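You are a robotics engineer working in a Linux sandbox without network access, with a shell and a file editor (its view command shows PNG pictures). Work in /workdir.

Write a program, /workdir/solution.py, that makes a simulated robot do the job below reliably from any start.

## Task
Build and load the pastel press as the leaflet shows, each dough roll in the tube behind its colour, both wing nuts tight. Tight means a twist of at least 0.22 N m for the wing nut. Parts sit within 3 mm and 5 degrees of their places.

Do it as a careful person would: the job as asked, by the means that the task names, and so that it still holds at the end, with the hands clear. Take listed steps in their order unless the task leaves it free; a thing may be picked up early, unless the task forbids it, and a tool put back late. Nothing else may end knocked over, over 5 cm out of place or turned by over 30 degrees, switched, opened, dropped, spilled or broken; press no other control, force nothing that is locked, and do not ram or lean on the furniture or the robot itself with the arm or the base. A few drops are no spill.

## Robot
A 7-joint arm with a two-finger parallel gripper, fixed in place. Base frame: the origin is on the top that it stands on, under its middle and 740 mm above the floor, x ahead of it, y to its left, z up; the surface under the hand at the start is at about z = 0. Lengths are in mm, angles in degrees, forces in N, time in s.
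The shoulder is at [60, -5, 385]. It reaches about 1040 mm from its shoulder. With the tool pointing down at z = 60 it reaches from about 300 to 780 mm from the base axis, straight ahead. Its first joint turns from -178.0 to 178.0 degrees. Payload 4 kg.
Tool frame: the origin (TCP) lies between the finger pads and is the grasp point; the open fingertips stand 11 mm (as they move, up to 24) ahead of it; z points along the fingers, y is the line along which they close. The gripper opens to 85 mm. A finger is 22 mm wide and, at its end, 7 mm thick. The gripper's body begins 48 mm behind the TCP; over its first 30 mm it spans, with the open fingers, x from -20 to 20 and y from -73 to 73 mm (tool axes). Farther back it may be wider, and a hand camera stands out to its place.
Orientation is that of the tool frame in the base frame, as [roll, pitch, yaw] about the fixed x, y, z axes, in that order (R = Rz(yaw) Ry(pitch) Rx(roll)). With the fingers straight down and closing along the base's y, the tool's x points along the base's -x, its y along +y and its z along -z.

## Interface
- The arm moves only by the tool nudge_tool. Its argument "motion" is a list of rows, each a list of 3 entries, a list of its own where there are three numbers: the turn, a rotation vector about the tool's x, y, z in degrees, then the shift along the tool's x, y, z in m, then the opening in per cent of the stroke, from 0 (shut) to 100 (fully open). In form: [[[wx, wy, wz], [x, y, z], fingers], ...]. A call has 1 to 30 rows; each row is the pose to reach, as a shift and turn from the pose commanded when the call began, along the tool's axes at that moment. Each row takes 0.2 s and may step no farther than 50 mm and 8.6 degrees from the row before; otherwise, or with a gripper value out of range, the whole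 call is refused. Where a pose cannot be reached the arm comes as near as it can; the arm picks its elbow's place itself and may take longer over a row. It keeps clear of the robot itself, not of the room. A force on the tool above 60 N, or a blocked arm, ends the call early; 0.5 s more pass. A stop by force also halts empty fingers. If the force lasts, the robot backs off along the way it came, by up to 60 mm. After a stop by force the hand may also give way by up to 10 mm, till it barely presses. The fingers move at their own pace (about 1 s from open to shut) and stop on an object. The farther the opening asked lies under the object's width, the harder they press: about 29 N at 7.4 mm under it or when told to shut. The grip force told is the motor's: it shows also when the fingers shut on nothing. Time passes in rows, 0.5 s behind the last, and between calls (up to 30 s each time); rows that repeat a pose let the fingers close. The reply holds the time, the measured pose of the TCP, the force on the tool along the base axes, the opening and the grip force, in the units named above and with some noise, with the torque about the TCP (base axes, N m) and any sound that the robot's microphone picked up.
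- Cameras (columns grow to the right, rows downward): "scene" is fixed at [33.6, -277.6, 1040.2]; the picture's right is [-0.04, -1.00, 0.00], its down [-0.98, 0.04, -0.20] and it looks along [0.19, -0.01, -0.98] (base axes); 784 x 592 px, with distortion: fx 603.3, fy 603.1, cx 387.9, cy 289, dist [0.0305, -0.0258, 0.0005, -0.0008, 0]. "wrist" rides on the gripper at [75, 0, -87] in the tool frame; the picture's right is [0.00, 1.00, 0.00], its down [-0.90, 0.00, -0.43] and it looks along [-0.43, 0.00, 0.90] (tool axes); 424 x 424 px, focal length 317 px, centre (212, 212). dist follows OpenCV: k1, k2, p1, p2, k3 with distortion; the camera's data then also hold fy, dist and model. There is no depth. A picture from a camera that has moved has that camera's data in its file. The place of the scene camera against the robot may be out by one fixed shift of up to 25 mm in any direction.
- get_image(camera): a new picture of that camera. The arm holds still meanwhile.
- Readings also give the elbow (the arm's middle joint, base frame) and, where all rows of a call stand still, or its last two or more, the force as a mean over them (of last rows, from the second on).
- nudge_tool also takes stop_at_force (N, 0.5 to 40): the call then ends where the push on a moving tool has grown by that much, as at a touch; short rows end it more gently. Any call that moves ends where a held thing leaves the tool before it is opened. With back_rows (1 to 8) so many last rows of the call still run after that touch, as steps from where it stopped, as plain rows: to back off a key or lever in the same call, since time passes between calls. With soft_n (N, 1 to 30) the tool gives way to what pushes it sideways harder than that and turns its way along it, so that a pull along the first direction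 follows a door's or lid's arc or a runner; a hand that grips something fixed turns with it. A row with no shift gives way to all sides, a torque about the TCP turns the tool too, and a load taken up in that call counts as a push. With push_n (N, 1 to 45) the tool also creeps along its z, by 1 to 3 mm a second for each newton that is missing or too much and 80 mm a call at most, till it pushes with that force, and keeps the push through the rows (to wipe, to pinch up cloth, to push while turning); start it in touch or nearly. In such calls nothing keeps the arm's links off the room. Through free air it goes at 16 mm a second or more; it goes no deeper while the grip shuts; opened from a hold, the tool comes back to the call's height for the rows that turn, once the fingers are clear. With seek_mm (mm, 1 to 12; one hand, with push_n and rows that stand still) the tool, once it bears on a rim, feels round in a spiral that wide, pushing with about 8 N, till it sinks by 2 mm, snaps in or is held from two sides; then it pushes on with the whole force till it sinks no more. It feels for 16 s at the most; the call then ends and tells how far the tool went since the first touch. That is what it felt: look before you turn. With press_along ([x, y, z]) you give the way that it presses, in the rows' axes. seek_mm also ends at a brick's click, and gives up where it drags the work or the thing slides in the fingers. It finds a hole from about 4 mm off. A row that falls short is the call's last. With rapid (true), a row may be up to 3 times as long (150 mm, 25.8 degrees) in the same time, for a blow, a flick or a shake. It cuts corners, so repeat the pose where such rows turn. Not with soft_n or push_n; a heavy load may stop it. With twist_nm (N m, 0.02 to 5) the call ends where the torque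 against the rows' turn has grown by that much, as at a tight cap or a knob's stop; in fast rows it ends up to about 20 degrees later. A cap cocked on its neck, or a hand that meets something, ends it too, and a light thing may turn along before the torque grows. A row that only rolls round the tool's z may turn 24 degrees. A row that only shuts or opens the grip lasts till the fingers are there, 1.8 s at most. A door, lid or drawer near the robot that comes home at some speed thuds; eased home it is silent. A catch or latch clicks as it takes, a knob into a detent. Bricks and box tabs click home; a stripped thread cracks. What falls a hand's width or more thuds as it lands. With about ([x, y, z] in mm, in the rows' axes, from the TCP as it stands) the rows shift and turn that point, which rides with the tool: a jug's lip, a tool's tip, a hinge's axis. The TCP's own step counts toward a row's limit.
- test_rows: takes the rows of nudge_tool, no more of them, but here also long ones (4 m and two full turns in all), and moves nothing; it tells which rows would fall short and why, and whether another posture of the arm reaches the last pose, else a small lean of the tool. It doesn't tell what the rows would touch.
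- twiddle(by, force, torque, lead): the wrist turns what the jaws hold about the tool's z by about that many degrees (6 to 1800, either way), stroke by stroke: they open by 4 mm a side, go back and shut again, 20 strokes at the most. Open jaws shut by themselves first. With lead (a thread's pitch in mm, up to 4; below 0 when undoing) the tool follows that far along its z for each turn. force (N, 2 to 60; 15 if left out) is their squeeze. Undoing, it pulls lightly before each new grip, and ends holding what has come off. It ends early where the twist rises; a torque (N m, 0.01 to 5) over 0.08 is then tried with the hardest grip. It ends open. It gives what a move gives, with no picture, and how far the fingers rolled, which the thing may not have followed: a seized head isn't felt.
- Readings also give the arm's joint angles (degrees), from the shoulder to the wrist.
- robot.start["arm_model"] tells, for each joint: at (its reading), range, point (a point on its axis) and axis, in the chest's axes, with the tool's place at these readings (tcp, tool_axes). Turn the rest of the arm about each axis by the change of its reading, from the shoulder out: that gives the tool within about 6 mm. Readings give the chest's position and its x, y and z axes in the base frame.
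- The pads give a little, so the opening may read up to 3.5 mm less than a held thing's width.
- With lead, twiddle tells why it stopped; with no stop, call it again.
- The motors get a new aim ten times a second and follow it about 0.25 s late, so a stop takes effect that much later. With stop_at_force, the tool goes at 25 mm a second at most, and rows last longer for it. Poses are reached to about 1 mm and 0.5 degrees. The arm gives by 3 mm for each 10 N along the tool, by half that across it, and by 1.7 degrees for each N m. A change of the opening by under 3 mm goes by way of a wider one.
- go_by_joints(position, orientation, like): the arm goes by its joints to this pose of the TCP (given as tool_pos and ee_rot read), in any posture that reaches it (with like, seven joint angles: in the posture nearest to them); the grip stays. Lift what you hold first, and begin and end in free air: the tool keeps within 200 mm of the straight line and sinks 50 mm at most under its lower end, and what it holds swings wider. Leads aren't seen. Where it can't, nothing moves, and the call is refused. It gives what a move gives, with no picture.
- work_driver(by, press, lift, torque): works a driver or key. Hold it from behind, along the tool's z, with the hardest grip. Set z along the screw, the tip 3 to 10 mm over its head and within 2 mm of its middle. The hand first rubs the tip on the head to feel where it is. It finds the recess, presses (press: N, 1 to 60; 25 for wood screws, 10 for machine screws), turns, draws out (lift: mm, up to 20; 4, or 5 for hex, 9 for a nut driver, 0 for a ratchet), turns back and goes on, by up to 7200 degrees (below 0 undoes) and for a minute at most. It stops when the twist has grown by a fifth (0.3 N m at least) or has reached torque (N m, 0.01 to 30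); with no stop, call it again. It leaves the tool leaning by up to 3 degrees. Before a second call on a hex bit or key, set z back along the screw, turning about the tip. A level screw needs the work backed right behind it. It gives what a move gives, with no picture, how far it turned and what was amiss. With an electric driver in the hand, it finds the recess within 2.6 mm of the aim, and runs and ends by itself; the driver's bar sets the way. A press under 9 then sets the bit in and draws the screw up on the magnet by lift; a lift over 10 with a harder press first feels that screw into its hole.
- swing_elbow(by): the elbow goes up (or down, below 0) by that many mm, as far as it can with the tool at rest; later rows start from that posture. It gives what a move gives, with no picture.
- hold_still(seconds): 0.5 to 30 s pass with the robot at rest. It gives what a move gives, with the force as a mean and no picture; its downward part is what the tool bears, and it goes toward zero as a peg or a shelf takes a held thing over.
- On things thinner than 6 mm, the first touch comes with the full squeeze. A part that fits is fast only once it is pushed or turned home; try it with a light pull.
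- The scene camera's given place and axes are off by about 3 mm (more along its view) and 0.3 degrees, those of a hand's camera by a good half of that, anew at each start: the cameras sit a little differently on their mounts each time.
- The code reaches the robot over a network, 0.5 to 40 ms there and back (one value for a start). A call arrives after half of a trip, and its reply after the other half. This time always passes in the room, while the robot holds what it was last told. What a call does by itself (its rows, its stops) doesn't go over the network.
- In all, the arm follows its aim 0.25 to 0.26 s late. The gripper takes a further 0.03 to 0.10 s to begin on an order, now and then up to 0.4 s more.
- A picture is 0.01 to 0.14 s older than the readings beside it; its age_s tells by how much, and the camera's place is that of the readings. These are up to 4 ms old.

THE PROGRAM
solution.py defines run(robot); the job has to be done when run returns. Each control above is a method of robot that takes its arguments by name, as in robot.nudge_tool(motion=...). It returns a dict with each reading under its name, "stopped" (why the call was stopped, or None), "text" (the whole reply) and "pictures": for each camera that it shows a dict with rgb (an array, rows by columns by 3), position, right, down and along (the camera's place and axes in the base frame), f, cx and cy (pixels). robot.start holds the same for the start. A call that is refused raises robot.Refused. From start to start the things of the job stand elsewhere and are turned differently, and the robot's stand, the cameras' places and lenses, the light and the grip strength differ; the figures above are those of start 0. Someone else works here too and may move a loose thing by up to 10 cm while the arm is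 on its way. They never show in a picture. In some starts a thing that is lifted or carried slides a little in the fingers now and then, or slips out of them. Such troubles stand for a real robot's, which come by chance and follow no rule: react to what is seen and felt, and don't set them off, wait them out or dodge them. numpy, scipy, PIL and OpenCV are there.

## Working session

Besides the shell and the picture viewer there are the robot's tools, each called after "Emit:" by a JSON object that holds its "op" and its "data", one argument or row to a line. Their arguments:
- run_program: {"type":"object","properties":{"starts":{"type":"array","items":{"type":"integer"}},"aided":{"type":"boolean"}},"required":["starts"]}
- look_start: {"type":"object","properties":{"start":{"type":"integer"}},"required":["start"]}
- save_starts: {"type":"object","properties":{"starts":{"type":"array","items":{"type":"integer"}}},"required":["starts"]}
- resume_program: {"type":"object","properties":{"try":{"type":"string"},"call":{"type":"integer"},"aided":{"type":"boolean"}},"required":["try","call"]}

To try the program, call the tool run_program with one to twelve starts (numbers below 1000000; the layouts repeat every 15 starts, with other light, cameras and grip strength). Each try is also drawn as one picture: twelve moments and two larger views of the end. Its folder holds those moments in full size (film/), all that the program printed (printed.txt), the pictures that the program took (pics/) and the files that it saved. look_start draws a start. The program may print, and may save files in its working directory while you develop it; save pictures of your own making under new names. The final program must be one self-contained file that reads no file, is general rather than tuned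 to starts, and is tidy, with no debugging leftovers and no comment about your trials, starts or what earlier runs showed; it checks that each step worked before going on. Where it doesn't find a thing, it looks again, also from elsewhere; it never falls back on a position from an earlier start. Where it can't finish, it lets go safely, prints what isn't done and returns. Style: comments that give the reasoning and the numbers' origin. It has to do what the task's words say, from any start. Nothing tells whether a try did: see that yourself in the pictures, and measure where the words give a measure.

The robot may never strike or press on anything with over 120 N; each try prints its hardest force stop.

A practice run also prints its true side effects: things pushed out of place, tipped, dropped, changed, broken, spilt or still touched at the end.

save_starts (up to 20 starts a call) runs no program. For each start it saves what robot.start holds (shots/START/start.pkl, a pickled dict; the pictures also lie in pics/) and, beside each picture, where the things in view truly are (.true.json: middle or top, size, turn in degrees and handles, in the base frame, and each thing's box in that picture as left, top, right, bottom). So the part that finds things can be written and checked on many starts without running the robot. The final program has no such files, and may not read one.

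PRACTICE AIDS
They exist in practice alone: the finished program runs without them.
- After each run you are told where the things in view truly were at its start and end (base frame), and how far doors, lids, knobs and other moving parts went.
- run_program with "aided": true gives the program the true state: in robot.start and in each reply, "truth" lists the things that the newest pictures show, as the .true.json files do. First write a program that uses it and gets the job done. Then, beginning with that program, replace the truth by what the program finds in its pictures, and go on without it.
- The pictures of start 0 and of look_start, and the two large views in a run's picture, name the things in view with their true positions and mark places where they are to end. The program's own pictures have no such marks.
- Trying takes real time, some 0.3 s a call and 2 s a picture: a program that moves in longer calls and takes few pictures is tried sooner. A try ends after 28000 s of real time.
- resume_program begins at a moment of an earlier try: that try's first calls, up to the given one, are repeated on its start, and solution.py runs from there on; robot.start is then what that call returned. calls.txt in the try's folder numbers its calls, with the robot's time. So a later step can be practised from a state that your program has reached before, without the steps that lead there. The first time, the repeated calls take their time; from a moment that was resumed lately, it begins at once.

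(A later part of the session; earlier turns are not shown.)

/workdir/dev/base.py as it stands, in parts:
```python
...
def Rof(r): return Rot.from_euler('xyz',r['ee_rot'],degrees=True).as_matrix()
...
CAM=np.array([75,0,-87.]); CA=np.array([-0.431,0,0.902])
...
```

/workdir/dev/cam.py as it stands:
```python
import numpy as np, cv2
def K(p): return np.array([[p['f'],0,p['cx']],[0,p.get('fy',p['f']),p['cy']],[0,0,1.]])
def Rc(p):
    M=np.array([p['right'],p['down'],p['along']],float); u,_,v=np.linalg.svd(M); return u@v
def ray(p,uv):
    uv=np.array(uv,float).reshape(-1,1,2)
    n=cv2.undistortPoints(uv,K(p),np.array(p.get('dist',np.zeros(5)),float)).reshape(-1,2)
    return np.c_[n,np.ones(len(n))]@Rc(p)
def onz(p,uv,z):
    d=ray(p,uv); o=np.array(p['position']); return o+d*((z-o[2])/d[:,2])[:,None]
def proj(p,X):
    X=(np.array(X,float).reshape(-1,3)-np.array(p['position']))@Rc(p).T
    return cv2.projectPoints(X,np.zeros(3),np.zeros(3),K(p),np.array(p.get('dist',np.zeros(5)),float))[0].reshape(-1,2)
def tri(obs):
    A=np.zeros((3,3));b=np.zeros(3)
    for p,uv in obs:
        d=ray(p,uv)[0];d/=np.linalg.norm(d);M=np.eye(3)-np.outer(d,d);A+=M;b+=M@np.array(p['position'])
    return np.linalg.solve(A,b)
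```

View /workdir/v/a.png

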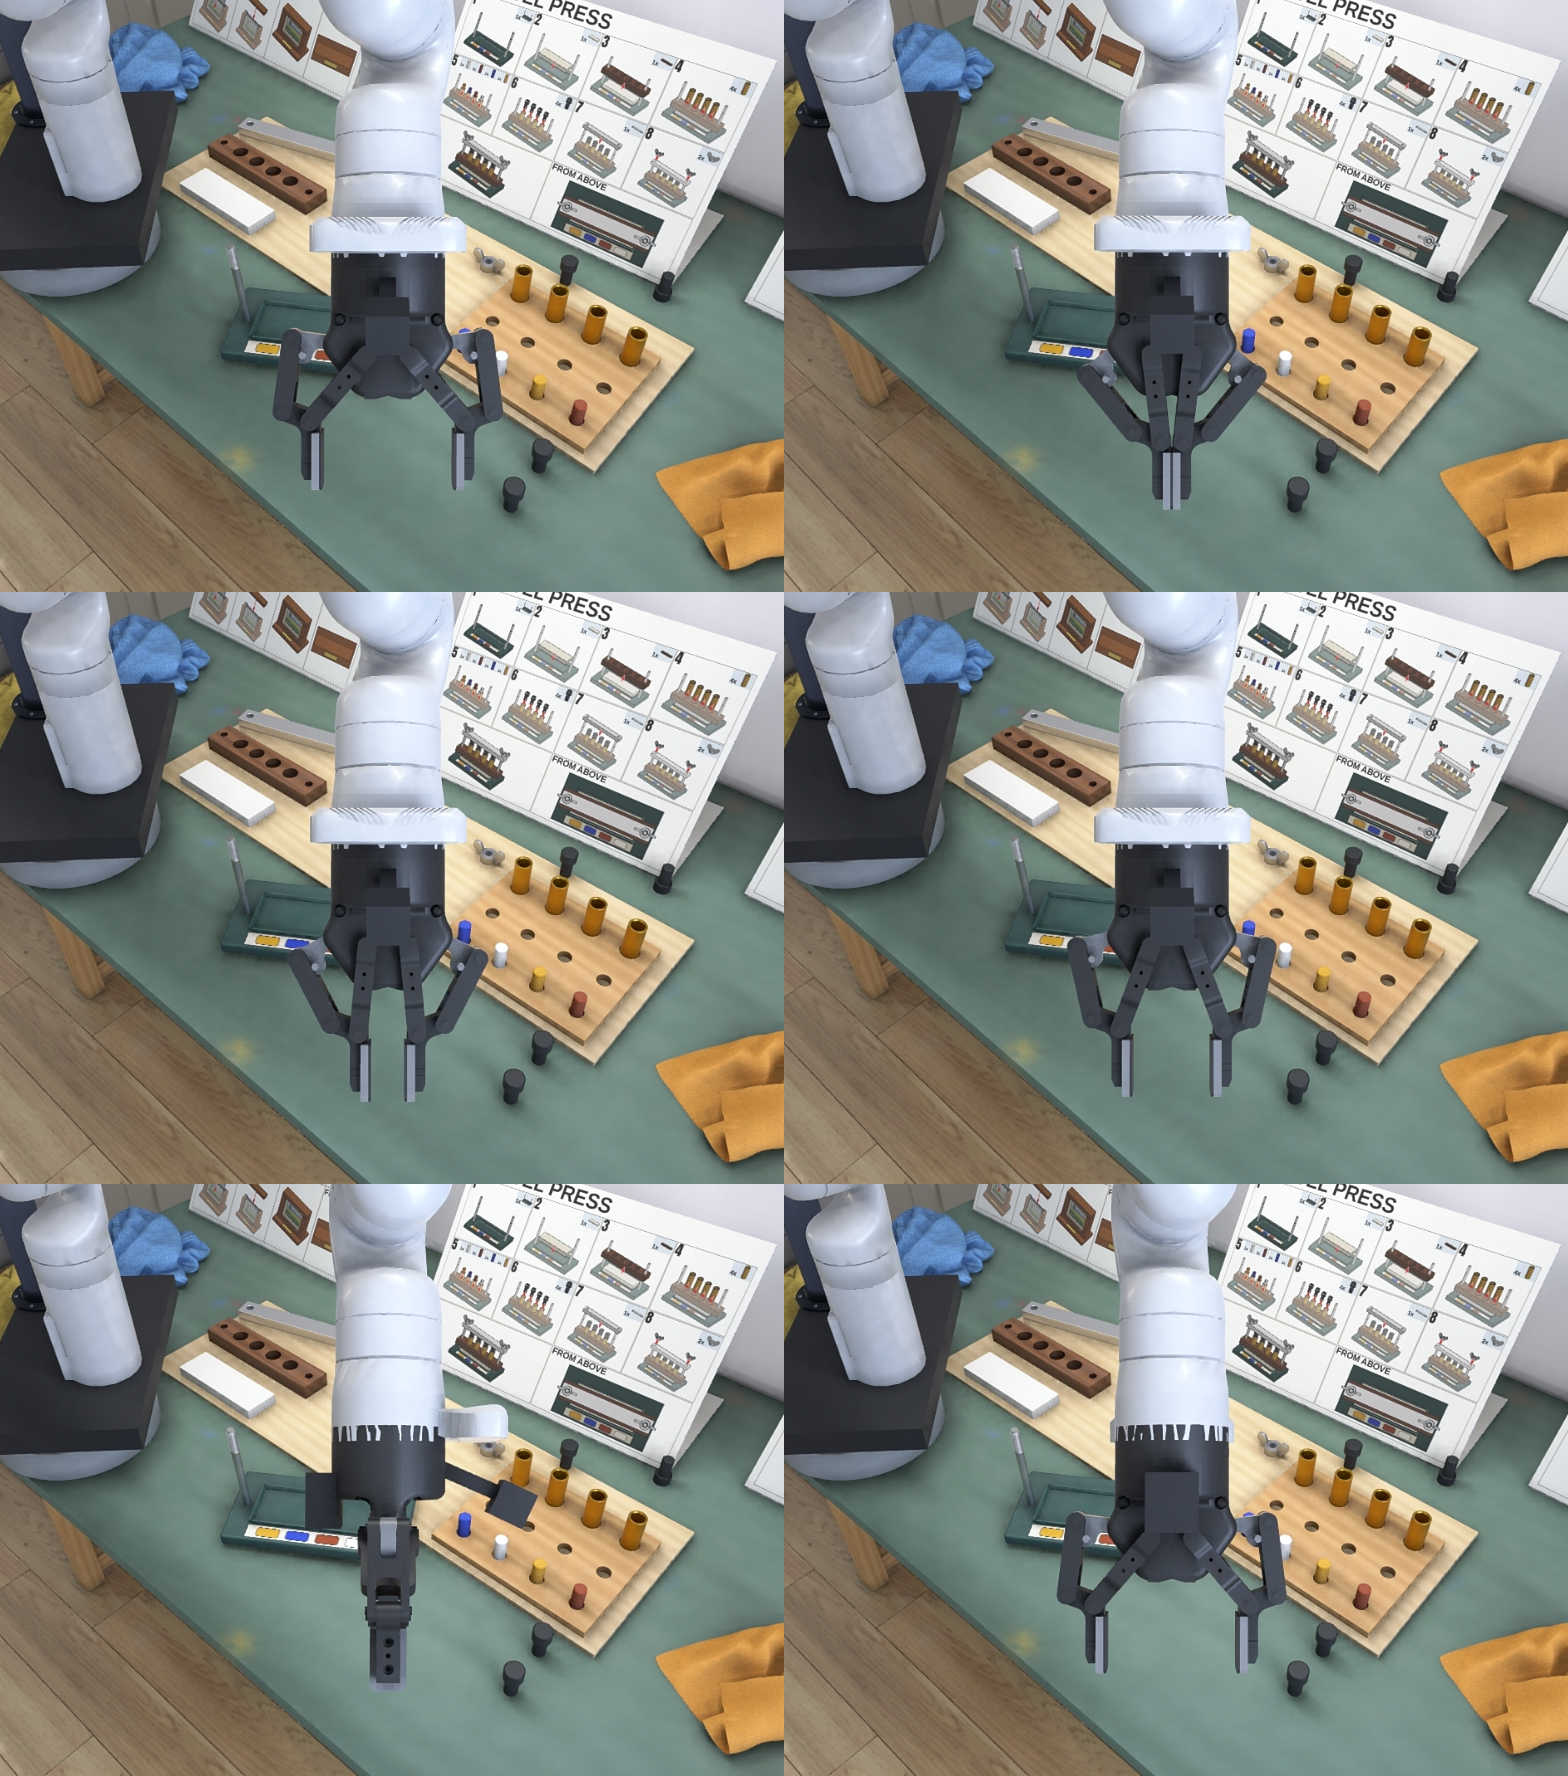

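```bash
cd /workdir; cat > dev/rect.py <<'EOF'
import sys;sys.path.insert(0,'/workdir/dev')
from cam import *
from base import *
def rect(p,o,ex,ey,xr,yr,s=4,grid=10):
    xs=np.arange(xr[0],xr[1],1/s);ys=np.arange(yr[0],yr[1],1/s)
    X,Y=np.meshgrid(xs,ys);P=np.array(o)+X[...,None]*np.array(ex)+Y[...,None]*np.array(ey)
    uv=proj(p,P.reshape(-1,3)).reshape(X.shape+(2,)).astype(np.float32)
    im=cv2.remap(p['rgb'],uv[...,0],uv[...,1],cv2.INTER_CUBIC).copy()
    ov=im.copy()
    for x in range(int(np.ceil(xr[0]/grid))*grid,int(xr[1]),grid):
        u=int((x-xr[0])*s);cv2.line(ov,(u,0),(u,im.shape[0]),(255,0,0) if x%50==0 else (255,255,0),1)
        if x%(2*grid)==0: cv2.putText(im,str(x),(u,10),0,0.35,(255,0,255));cv2.putText(ov,str(x),(u,10),0,0.35,(255,0,255))
    for y in range(int(np.ceil(yr[0]/grid))*grid,int(yr[1]),grid):
        v=int((y-yr[0])*s);cv2.line(ov,(0,v),(im.shape[1],v),(255,0,0) if y%50==0 else (255,255,0),1)
        if y%(2*grid)==0: cv2.putText(im,str(y),(0,v),0,0.35,(255,0,255));cv2.putText(ov,str(y),(0,v),0,0.35,(255,0,255))
    return cv2.addWeighted(im,0.7,ov,0.3,0)
def L(f): return pickle.load(open(f,'rb'))
def save(f,im): cv2.imwrite(f,im[...,::-1])
EOF
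python3 -c "
import sys;sys.path.insert(0,'dev')
from rect import *
ims=[]
for i,ax,ex in ((4,0,110),(0,1,80),(2,1,80)):
    r=L(f'runs/005_start5/hand{i}.pkl');R=Rof(r)
    p=r['pictures']['scene']; p['rgb']=(255*(p['rgb']/255.)**0.6).astype('u1')
    ims.append(rect(p,r['tool_pos'],R[:,ax],R[:,2],(-80,ex),(-200,35),s=3.5))
save('v/a.png',np.hstack(ims))
for s in (0,10,9):
  d=L(f'shots/{s}/start.pkl')
  save(f'v/b{s}.png',rect(d['pictures']['scene'],(0,0,100),(1,0,0),(0,-1,0),(-200,200),(-230,230),s=1.5,grid=20))
save('v/b.png',np.hstack([cv2.imread(f'v/b{s}.png')[...,::-1] for s in (0,10,9)]))
"
```

```text
Traceback (most recent call last):
  File "<string>", line 6, in <module>
    r=L(f'runs/005_start5/hand{i}.pkl');R=Rof(r)
                                          ~~~^^^
  File "/workdir/dev/base.py", line 4, in Rof
    def Rof(r): return Rot.from_euler('xyz',r['ee_rot'],degrees=True).as_matrix()
                                            ~^^^^^^^^^^
KeyError: 'ee_rot'
```

View /workdir/v/a.png

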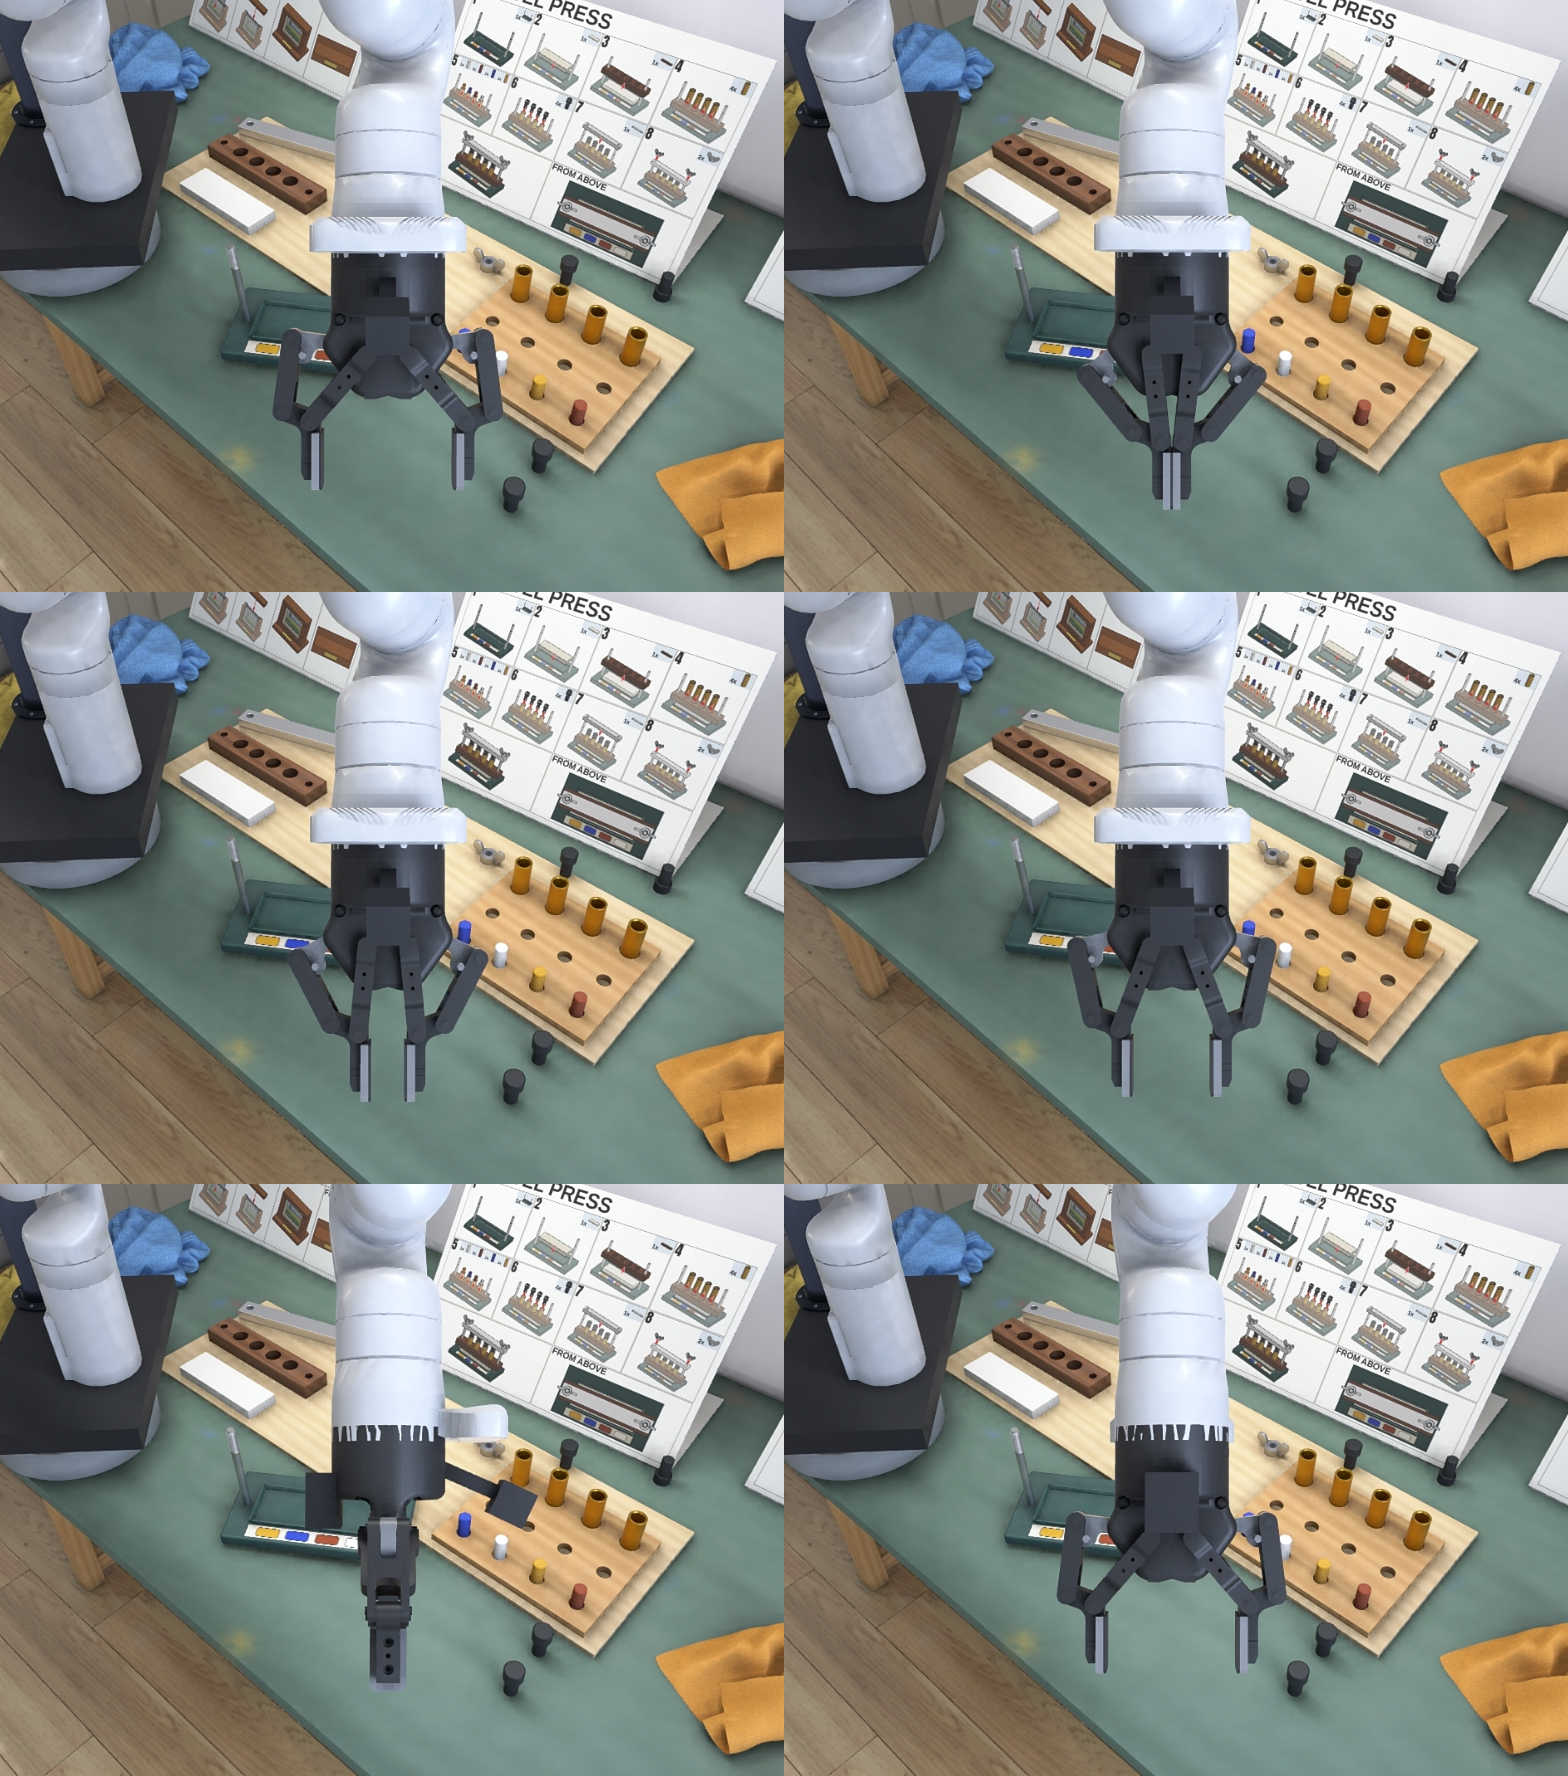

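View /workdir/v/b.png

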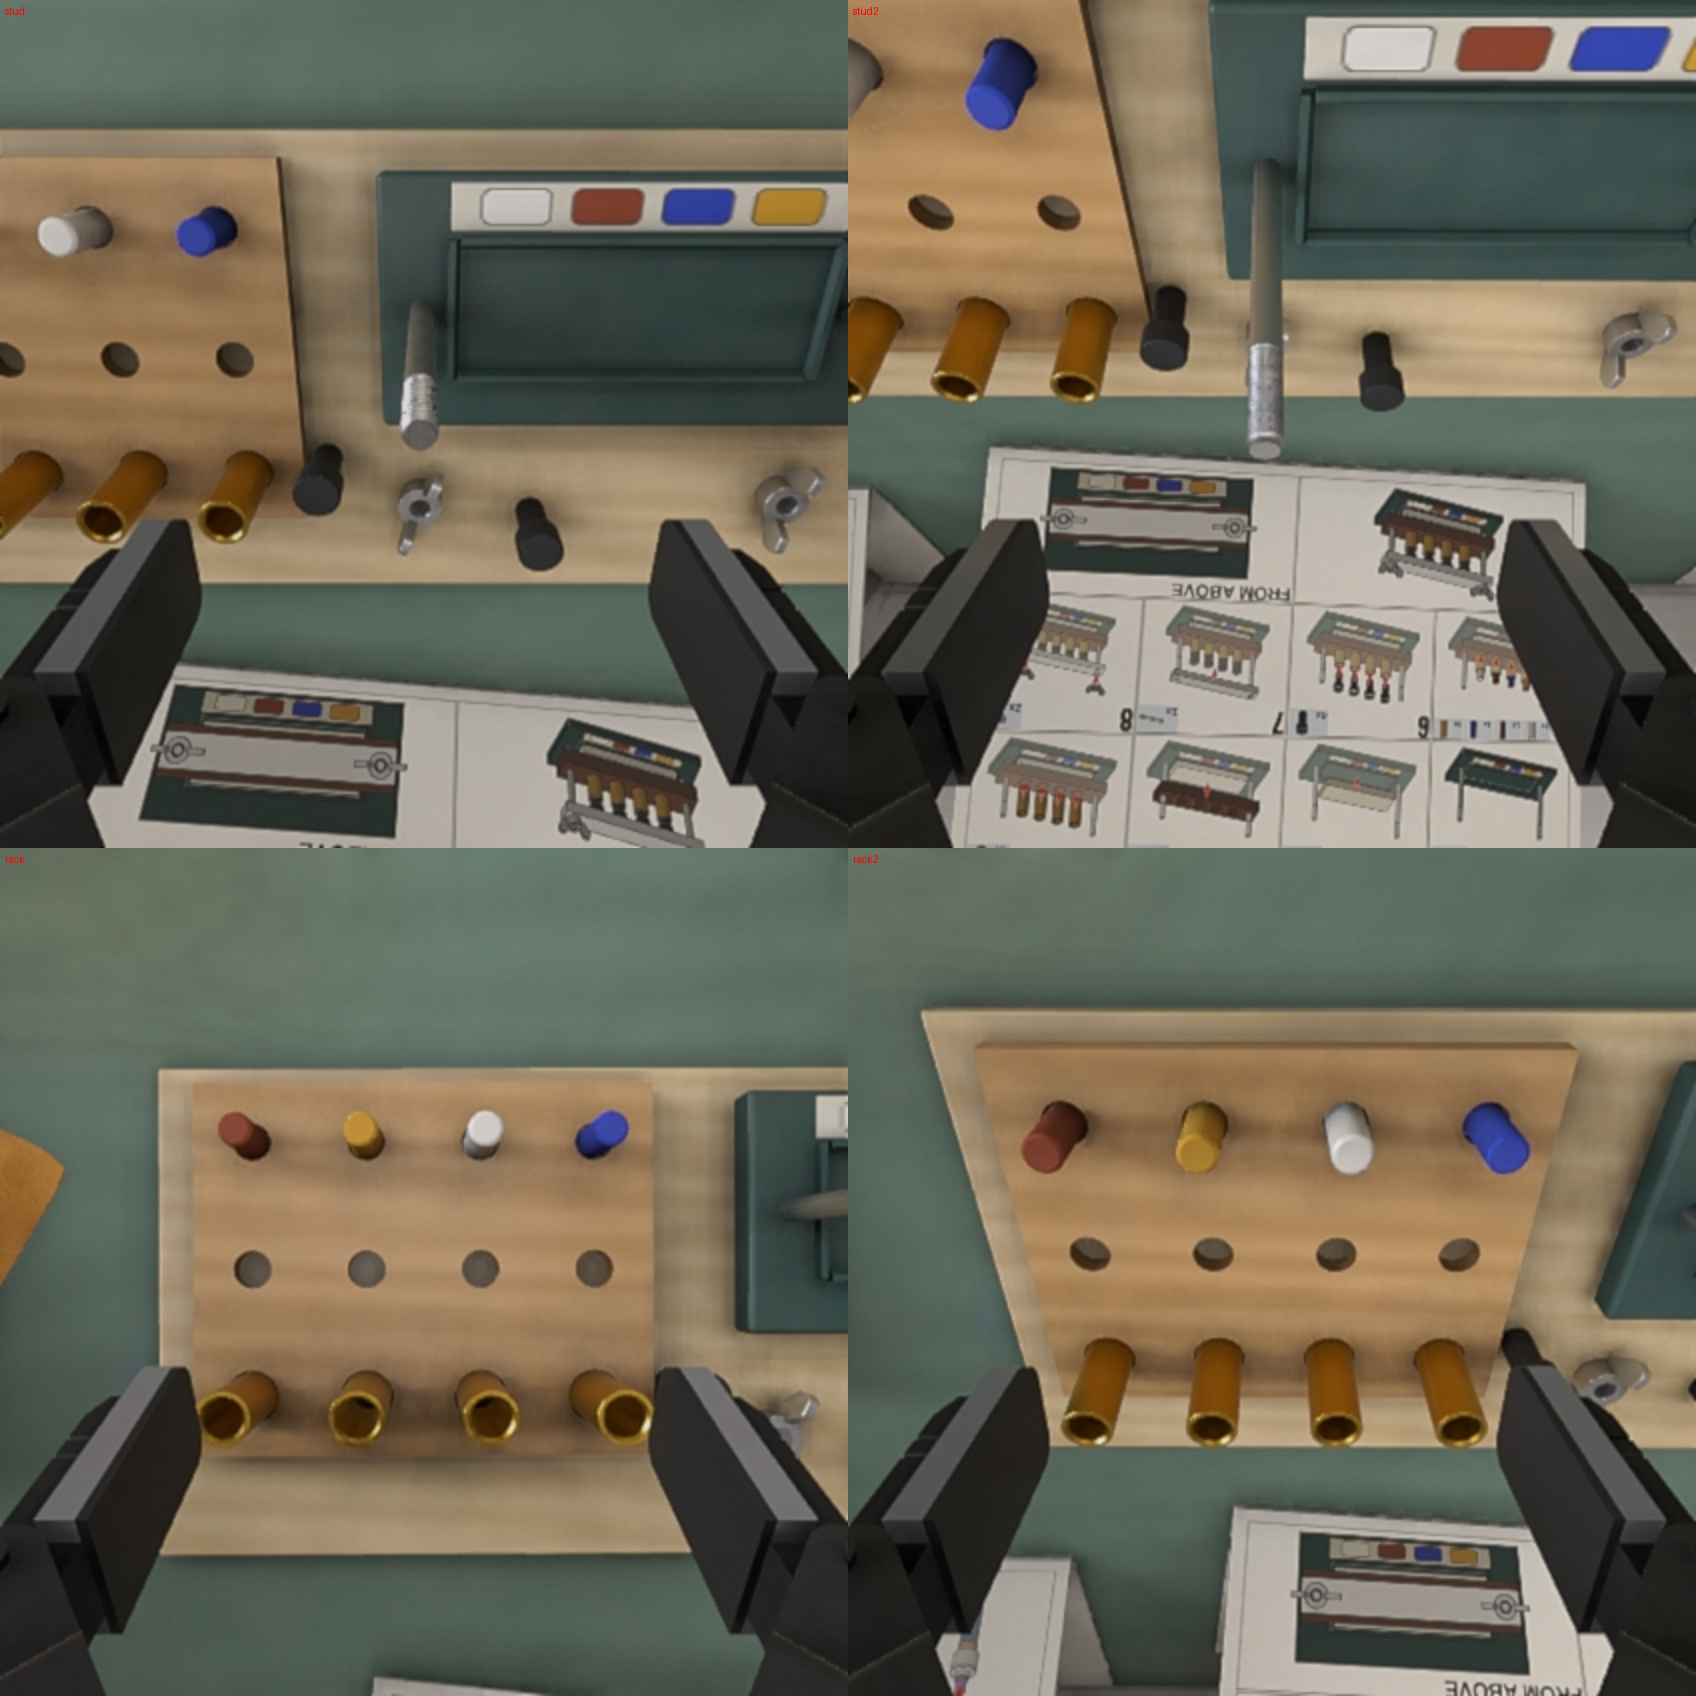

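```bash
cd /workdir; rm v/a.png v/b.png; python3 -c "
import sys;sys.path.insert(0,'dev')
from rect import *
r=L('runs/005_start5/hand0.pkl'); print({k:v for k,v in r.items() if k not in('truth','pictures')})
ims=[]
for i,ax,ex in ((4,0,110),(0,1,80),(2,1,80)):
    w=L(f'runs/005_start5/handw{i}.pkl')['pictures']['wrist']
    ca,sa=np.cos(np.radians(25.5)),np.sin(np.radians(25.5))
    R=Rc(w).T@np.array([[0,1,0],[-ca,0,-sa],[-sa,0,ca]]); o=w['position']-R@CAM
    r=L(f'runs/005_start5/hand{i}.pkl')
    p=r['pictures']['scene']; p['rgb']=(255*(p['rgb']/255.)**0.6).astype('u1')
    ims.append(rect(p,o,R[:,ax],R[:,2],(-80,ex),(-200,35),s=3))
save('v/a.png',np.hstack(ims))
ims=[]
for s in (0,10,9):
  d=L(f'shots/{s}/start.pkl')
  ims.append(rect(d['pictures']['scene'],(0,0,100),(1,0,0),(0,-1,0),(-200,200),(-230,230),s=1.2,grid=20))
save('v/b.png',np.hstack(ims))
"
```

```text
{'stopped': None, 'text': 'taken', 'taken': ''}
```

View /workdir/v/a.png

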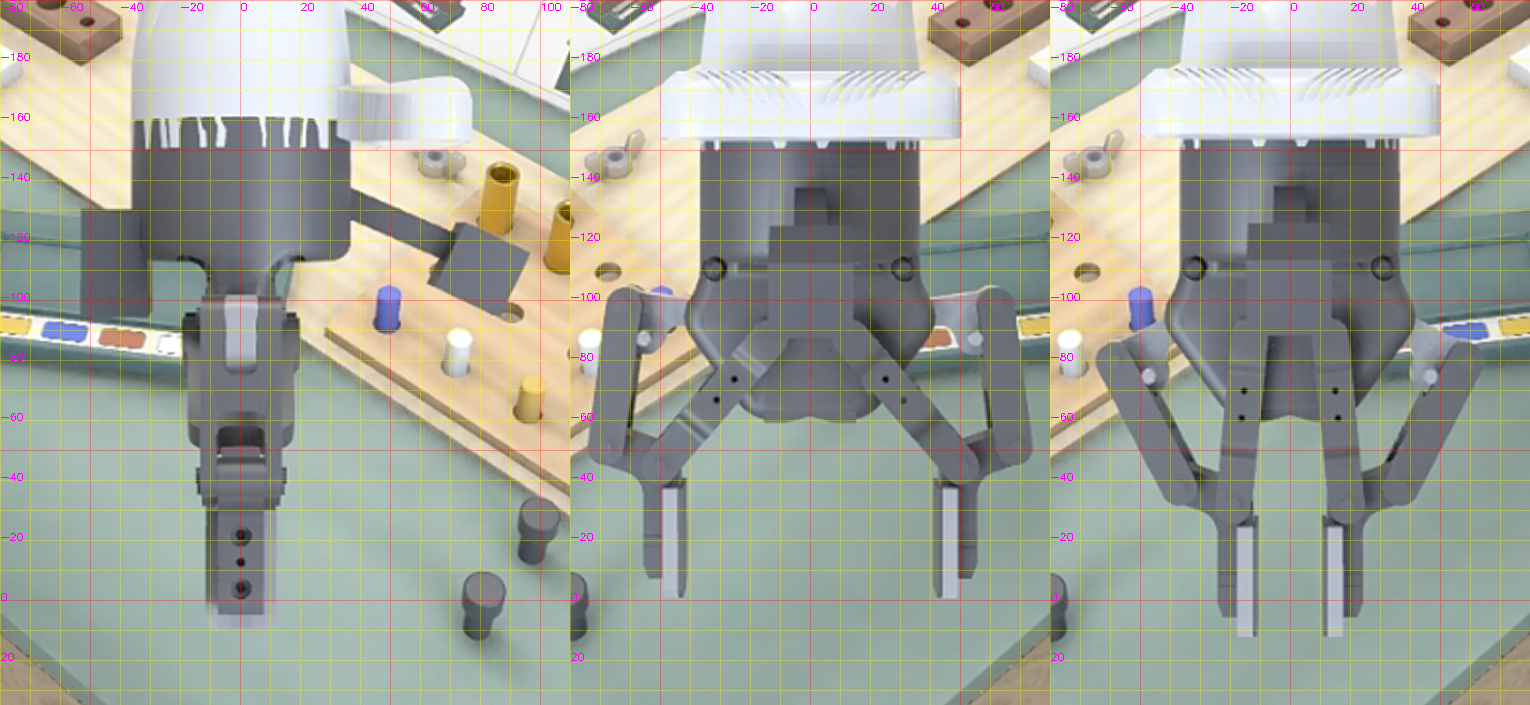

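View /workdir/v/b.png

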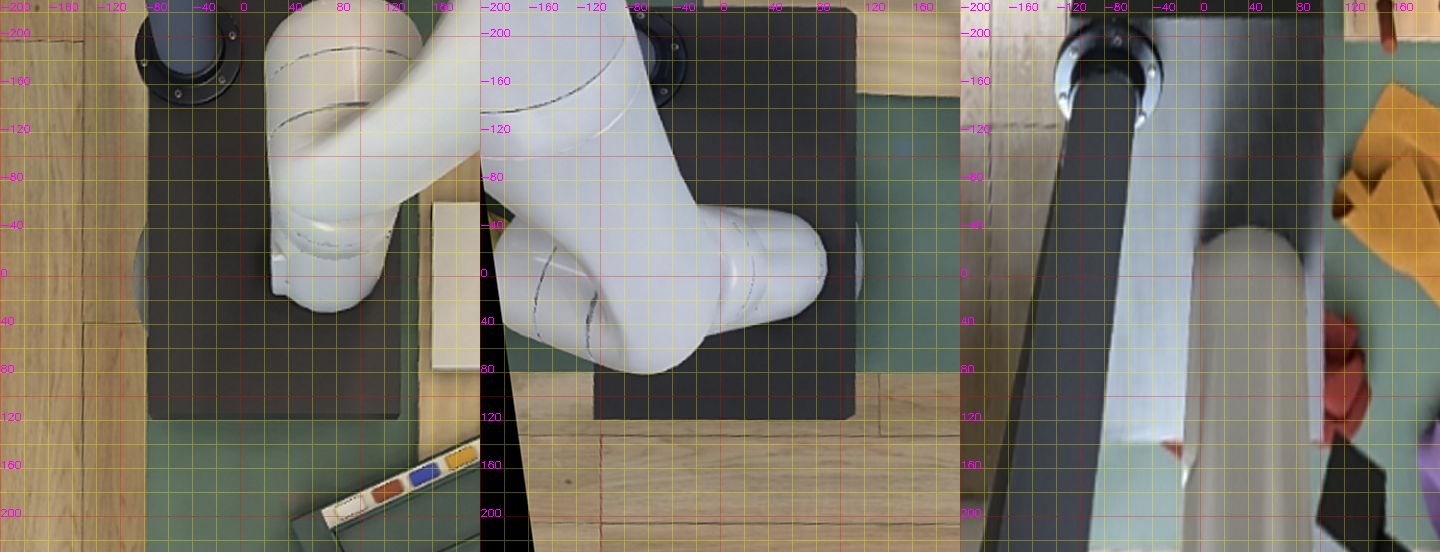

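```bash
cd /workdir; python3 -c "
import sys;sys.path.insert(0,'dev')
from rect import *
W=lambda n:L(f'runs/004_start2/{n}.pkl')['pictures']['wrist']
c=np.sqrt(.5);ex=(c,-c,0);ey=(-c,-c,0)
def g(p): p['rgb']=(255*(p['rgb']/255.)**0.7).astype('u1');return p
a=rect(g(W('stud')),(401,-94,22),ex,ey,(-30,120),(-65,65),s=5)
b=rect(g(W('bar2')),(252,118,30),ex,ey,(-30,120),(-65,65),s=5)
d=rect(g(W('stud2')),(401,-94,0),ex,(0,0,-1),(60,130),(-160,0),s=4)
e=rect(g(W('ram2')),(299,-259,0),(c,c,0),(0,0,-1),(-25,25),(-60,20),s=8)
n=W('nut');o=onz(n,[[226,182]],18)[0];print(o)
f=rect(g(n),o,(1,0,0),(0,-1,0),(-32,32),(-40,40),s=8)
h=rect(g(W('tube')),(658,-234,63),ex,ey,(-14,18),(-20,20),s=16)[:,:196]
save('v/a.png',np.vstack([np.hstack([a,b]),np.pad(np.hstack([d,e,f,h]),((0,0),(0,112),(0,0)))]))
# mounts
for s in range(15):
    d=L(f'shots/{s}/start.pkl');w=d['pictures']['wrist'];R=Rof(d)
    ca,sa=np.cos(np.radians(25.5)),np.sin(np.radians(25.5))
    N=np.array([[0,1,0],[-ca,0,-sa],[-sa,0,ca]])
    print(s,R.T@(w['position']-d['tool_pos']),Rot.from_matrix(Rc(w)@R@N.T).as_rotvec(degrees=True),w['f'],w['cx'])
"
```

```text
[407.68  42.05  18.  ]
0 [ 75.7  -0.1 -87.4] [ 0.02 -0.14  0.04] 316.7 212.0
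1 [ 75.5  -0.1 -87.6] [-0.1   0.08  0.03] 316.7 212.0
2 [ 74.25   0.3  -87.53] [-0.03  0.03 -0.02] 316.7 212.0
3 [ 75.1  -0.4 -87.4] [ 0.11 -0.   -0.04] 316.7 212.0
4 [ 75.5  -0.4 -87.6] [ 0.04 -0.    0.01] 316.7 212.0
5 [ 75.5  -0.4 -87.5] [-0.06 -0.04  0.  ] 316.7 212.0
6 [ 74.9   -0.23 -87.2 ] [-0.04 -0.02  0.09] 316.7 212.0
7 [ 74.55   0.4  -87.63] [-0.08 -0.06 -0.12] 316.7 212.0
8 [ 74.9  -0.3 -87.5] [-0.01  0.03  0.06] 316.7 212.0
9 [ 75.1   -0.47 -87.5 ] [ 0.05 -0.1  -0.07] 316.7 212.0
10 [ 74.8   -0.58 -87.3 ] [0.01 0.09 0.05] 316.7 212.0
11 [ 75.   -0.1 -87.5] [-0.08 -0.06  0.02] 316.7 212.0
12 [ 75.2   -0.43 -87.4 ] [ 0.04 -0.02  0.03] 316.7 212.0
13 [ 74.4  -0.5 -87.7] [-0.04 -0.02 -0.03] 316.7 212.0
14 [ 75.6   0.4 -87.3] [0.04 0.11 0.04] 316.7 212.0
```

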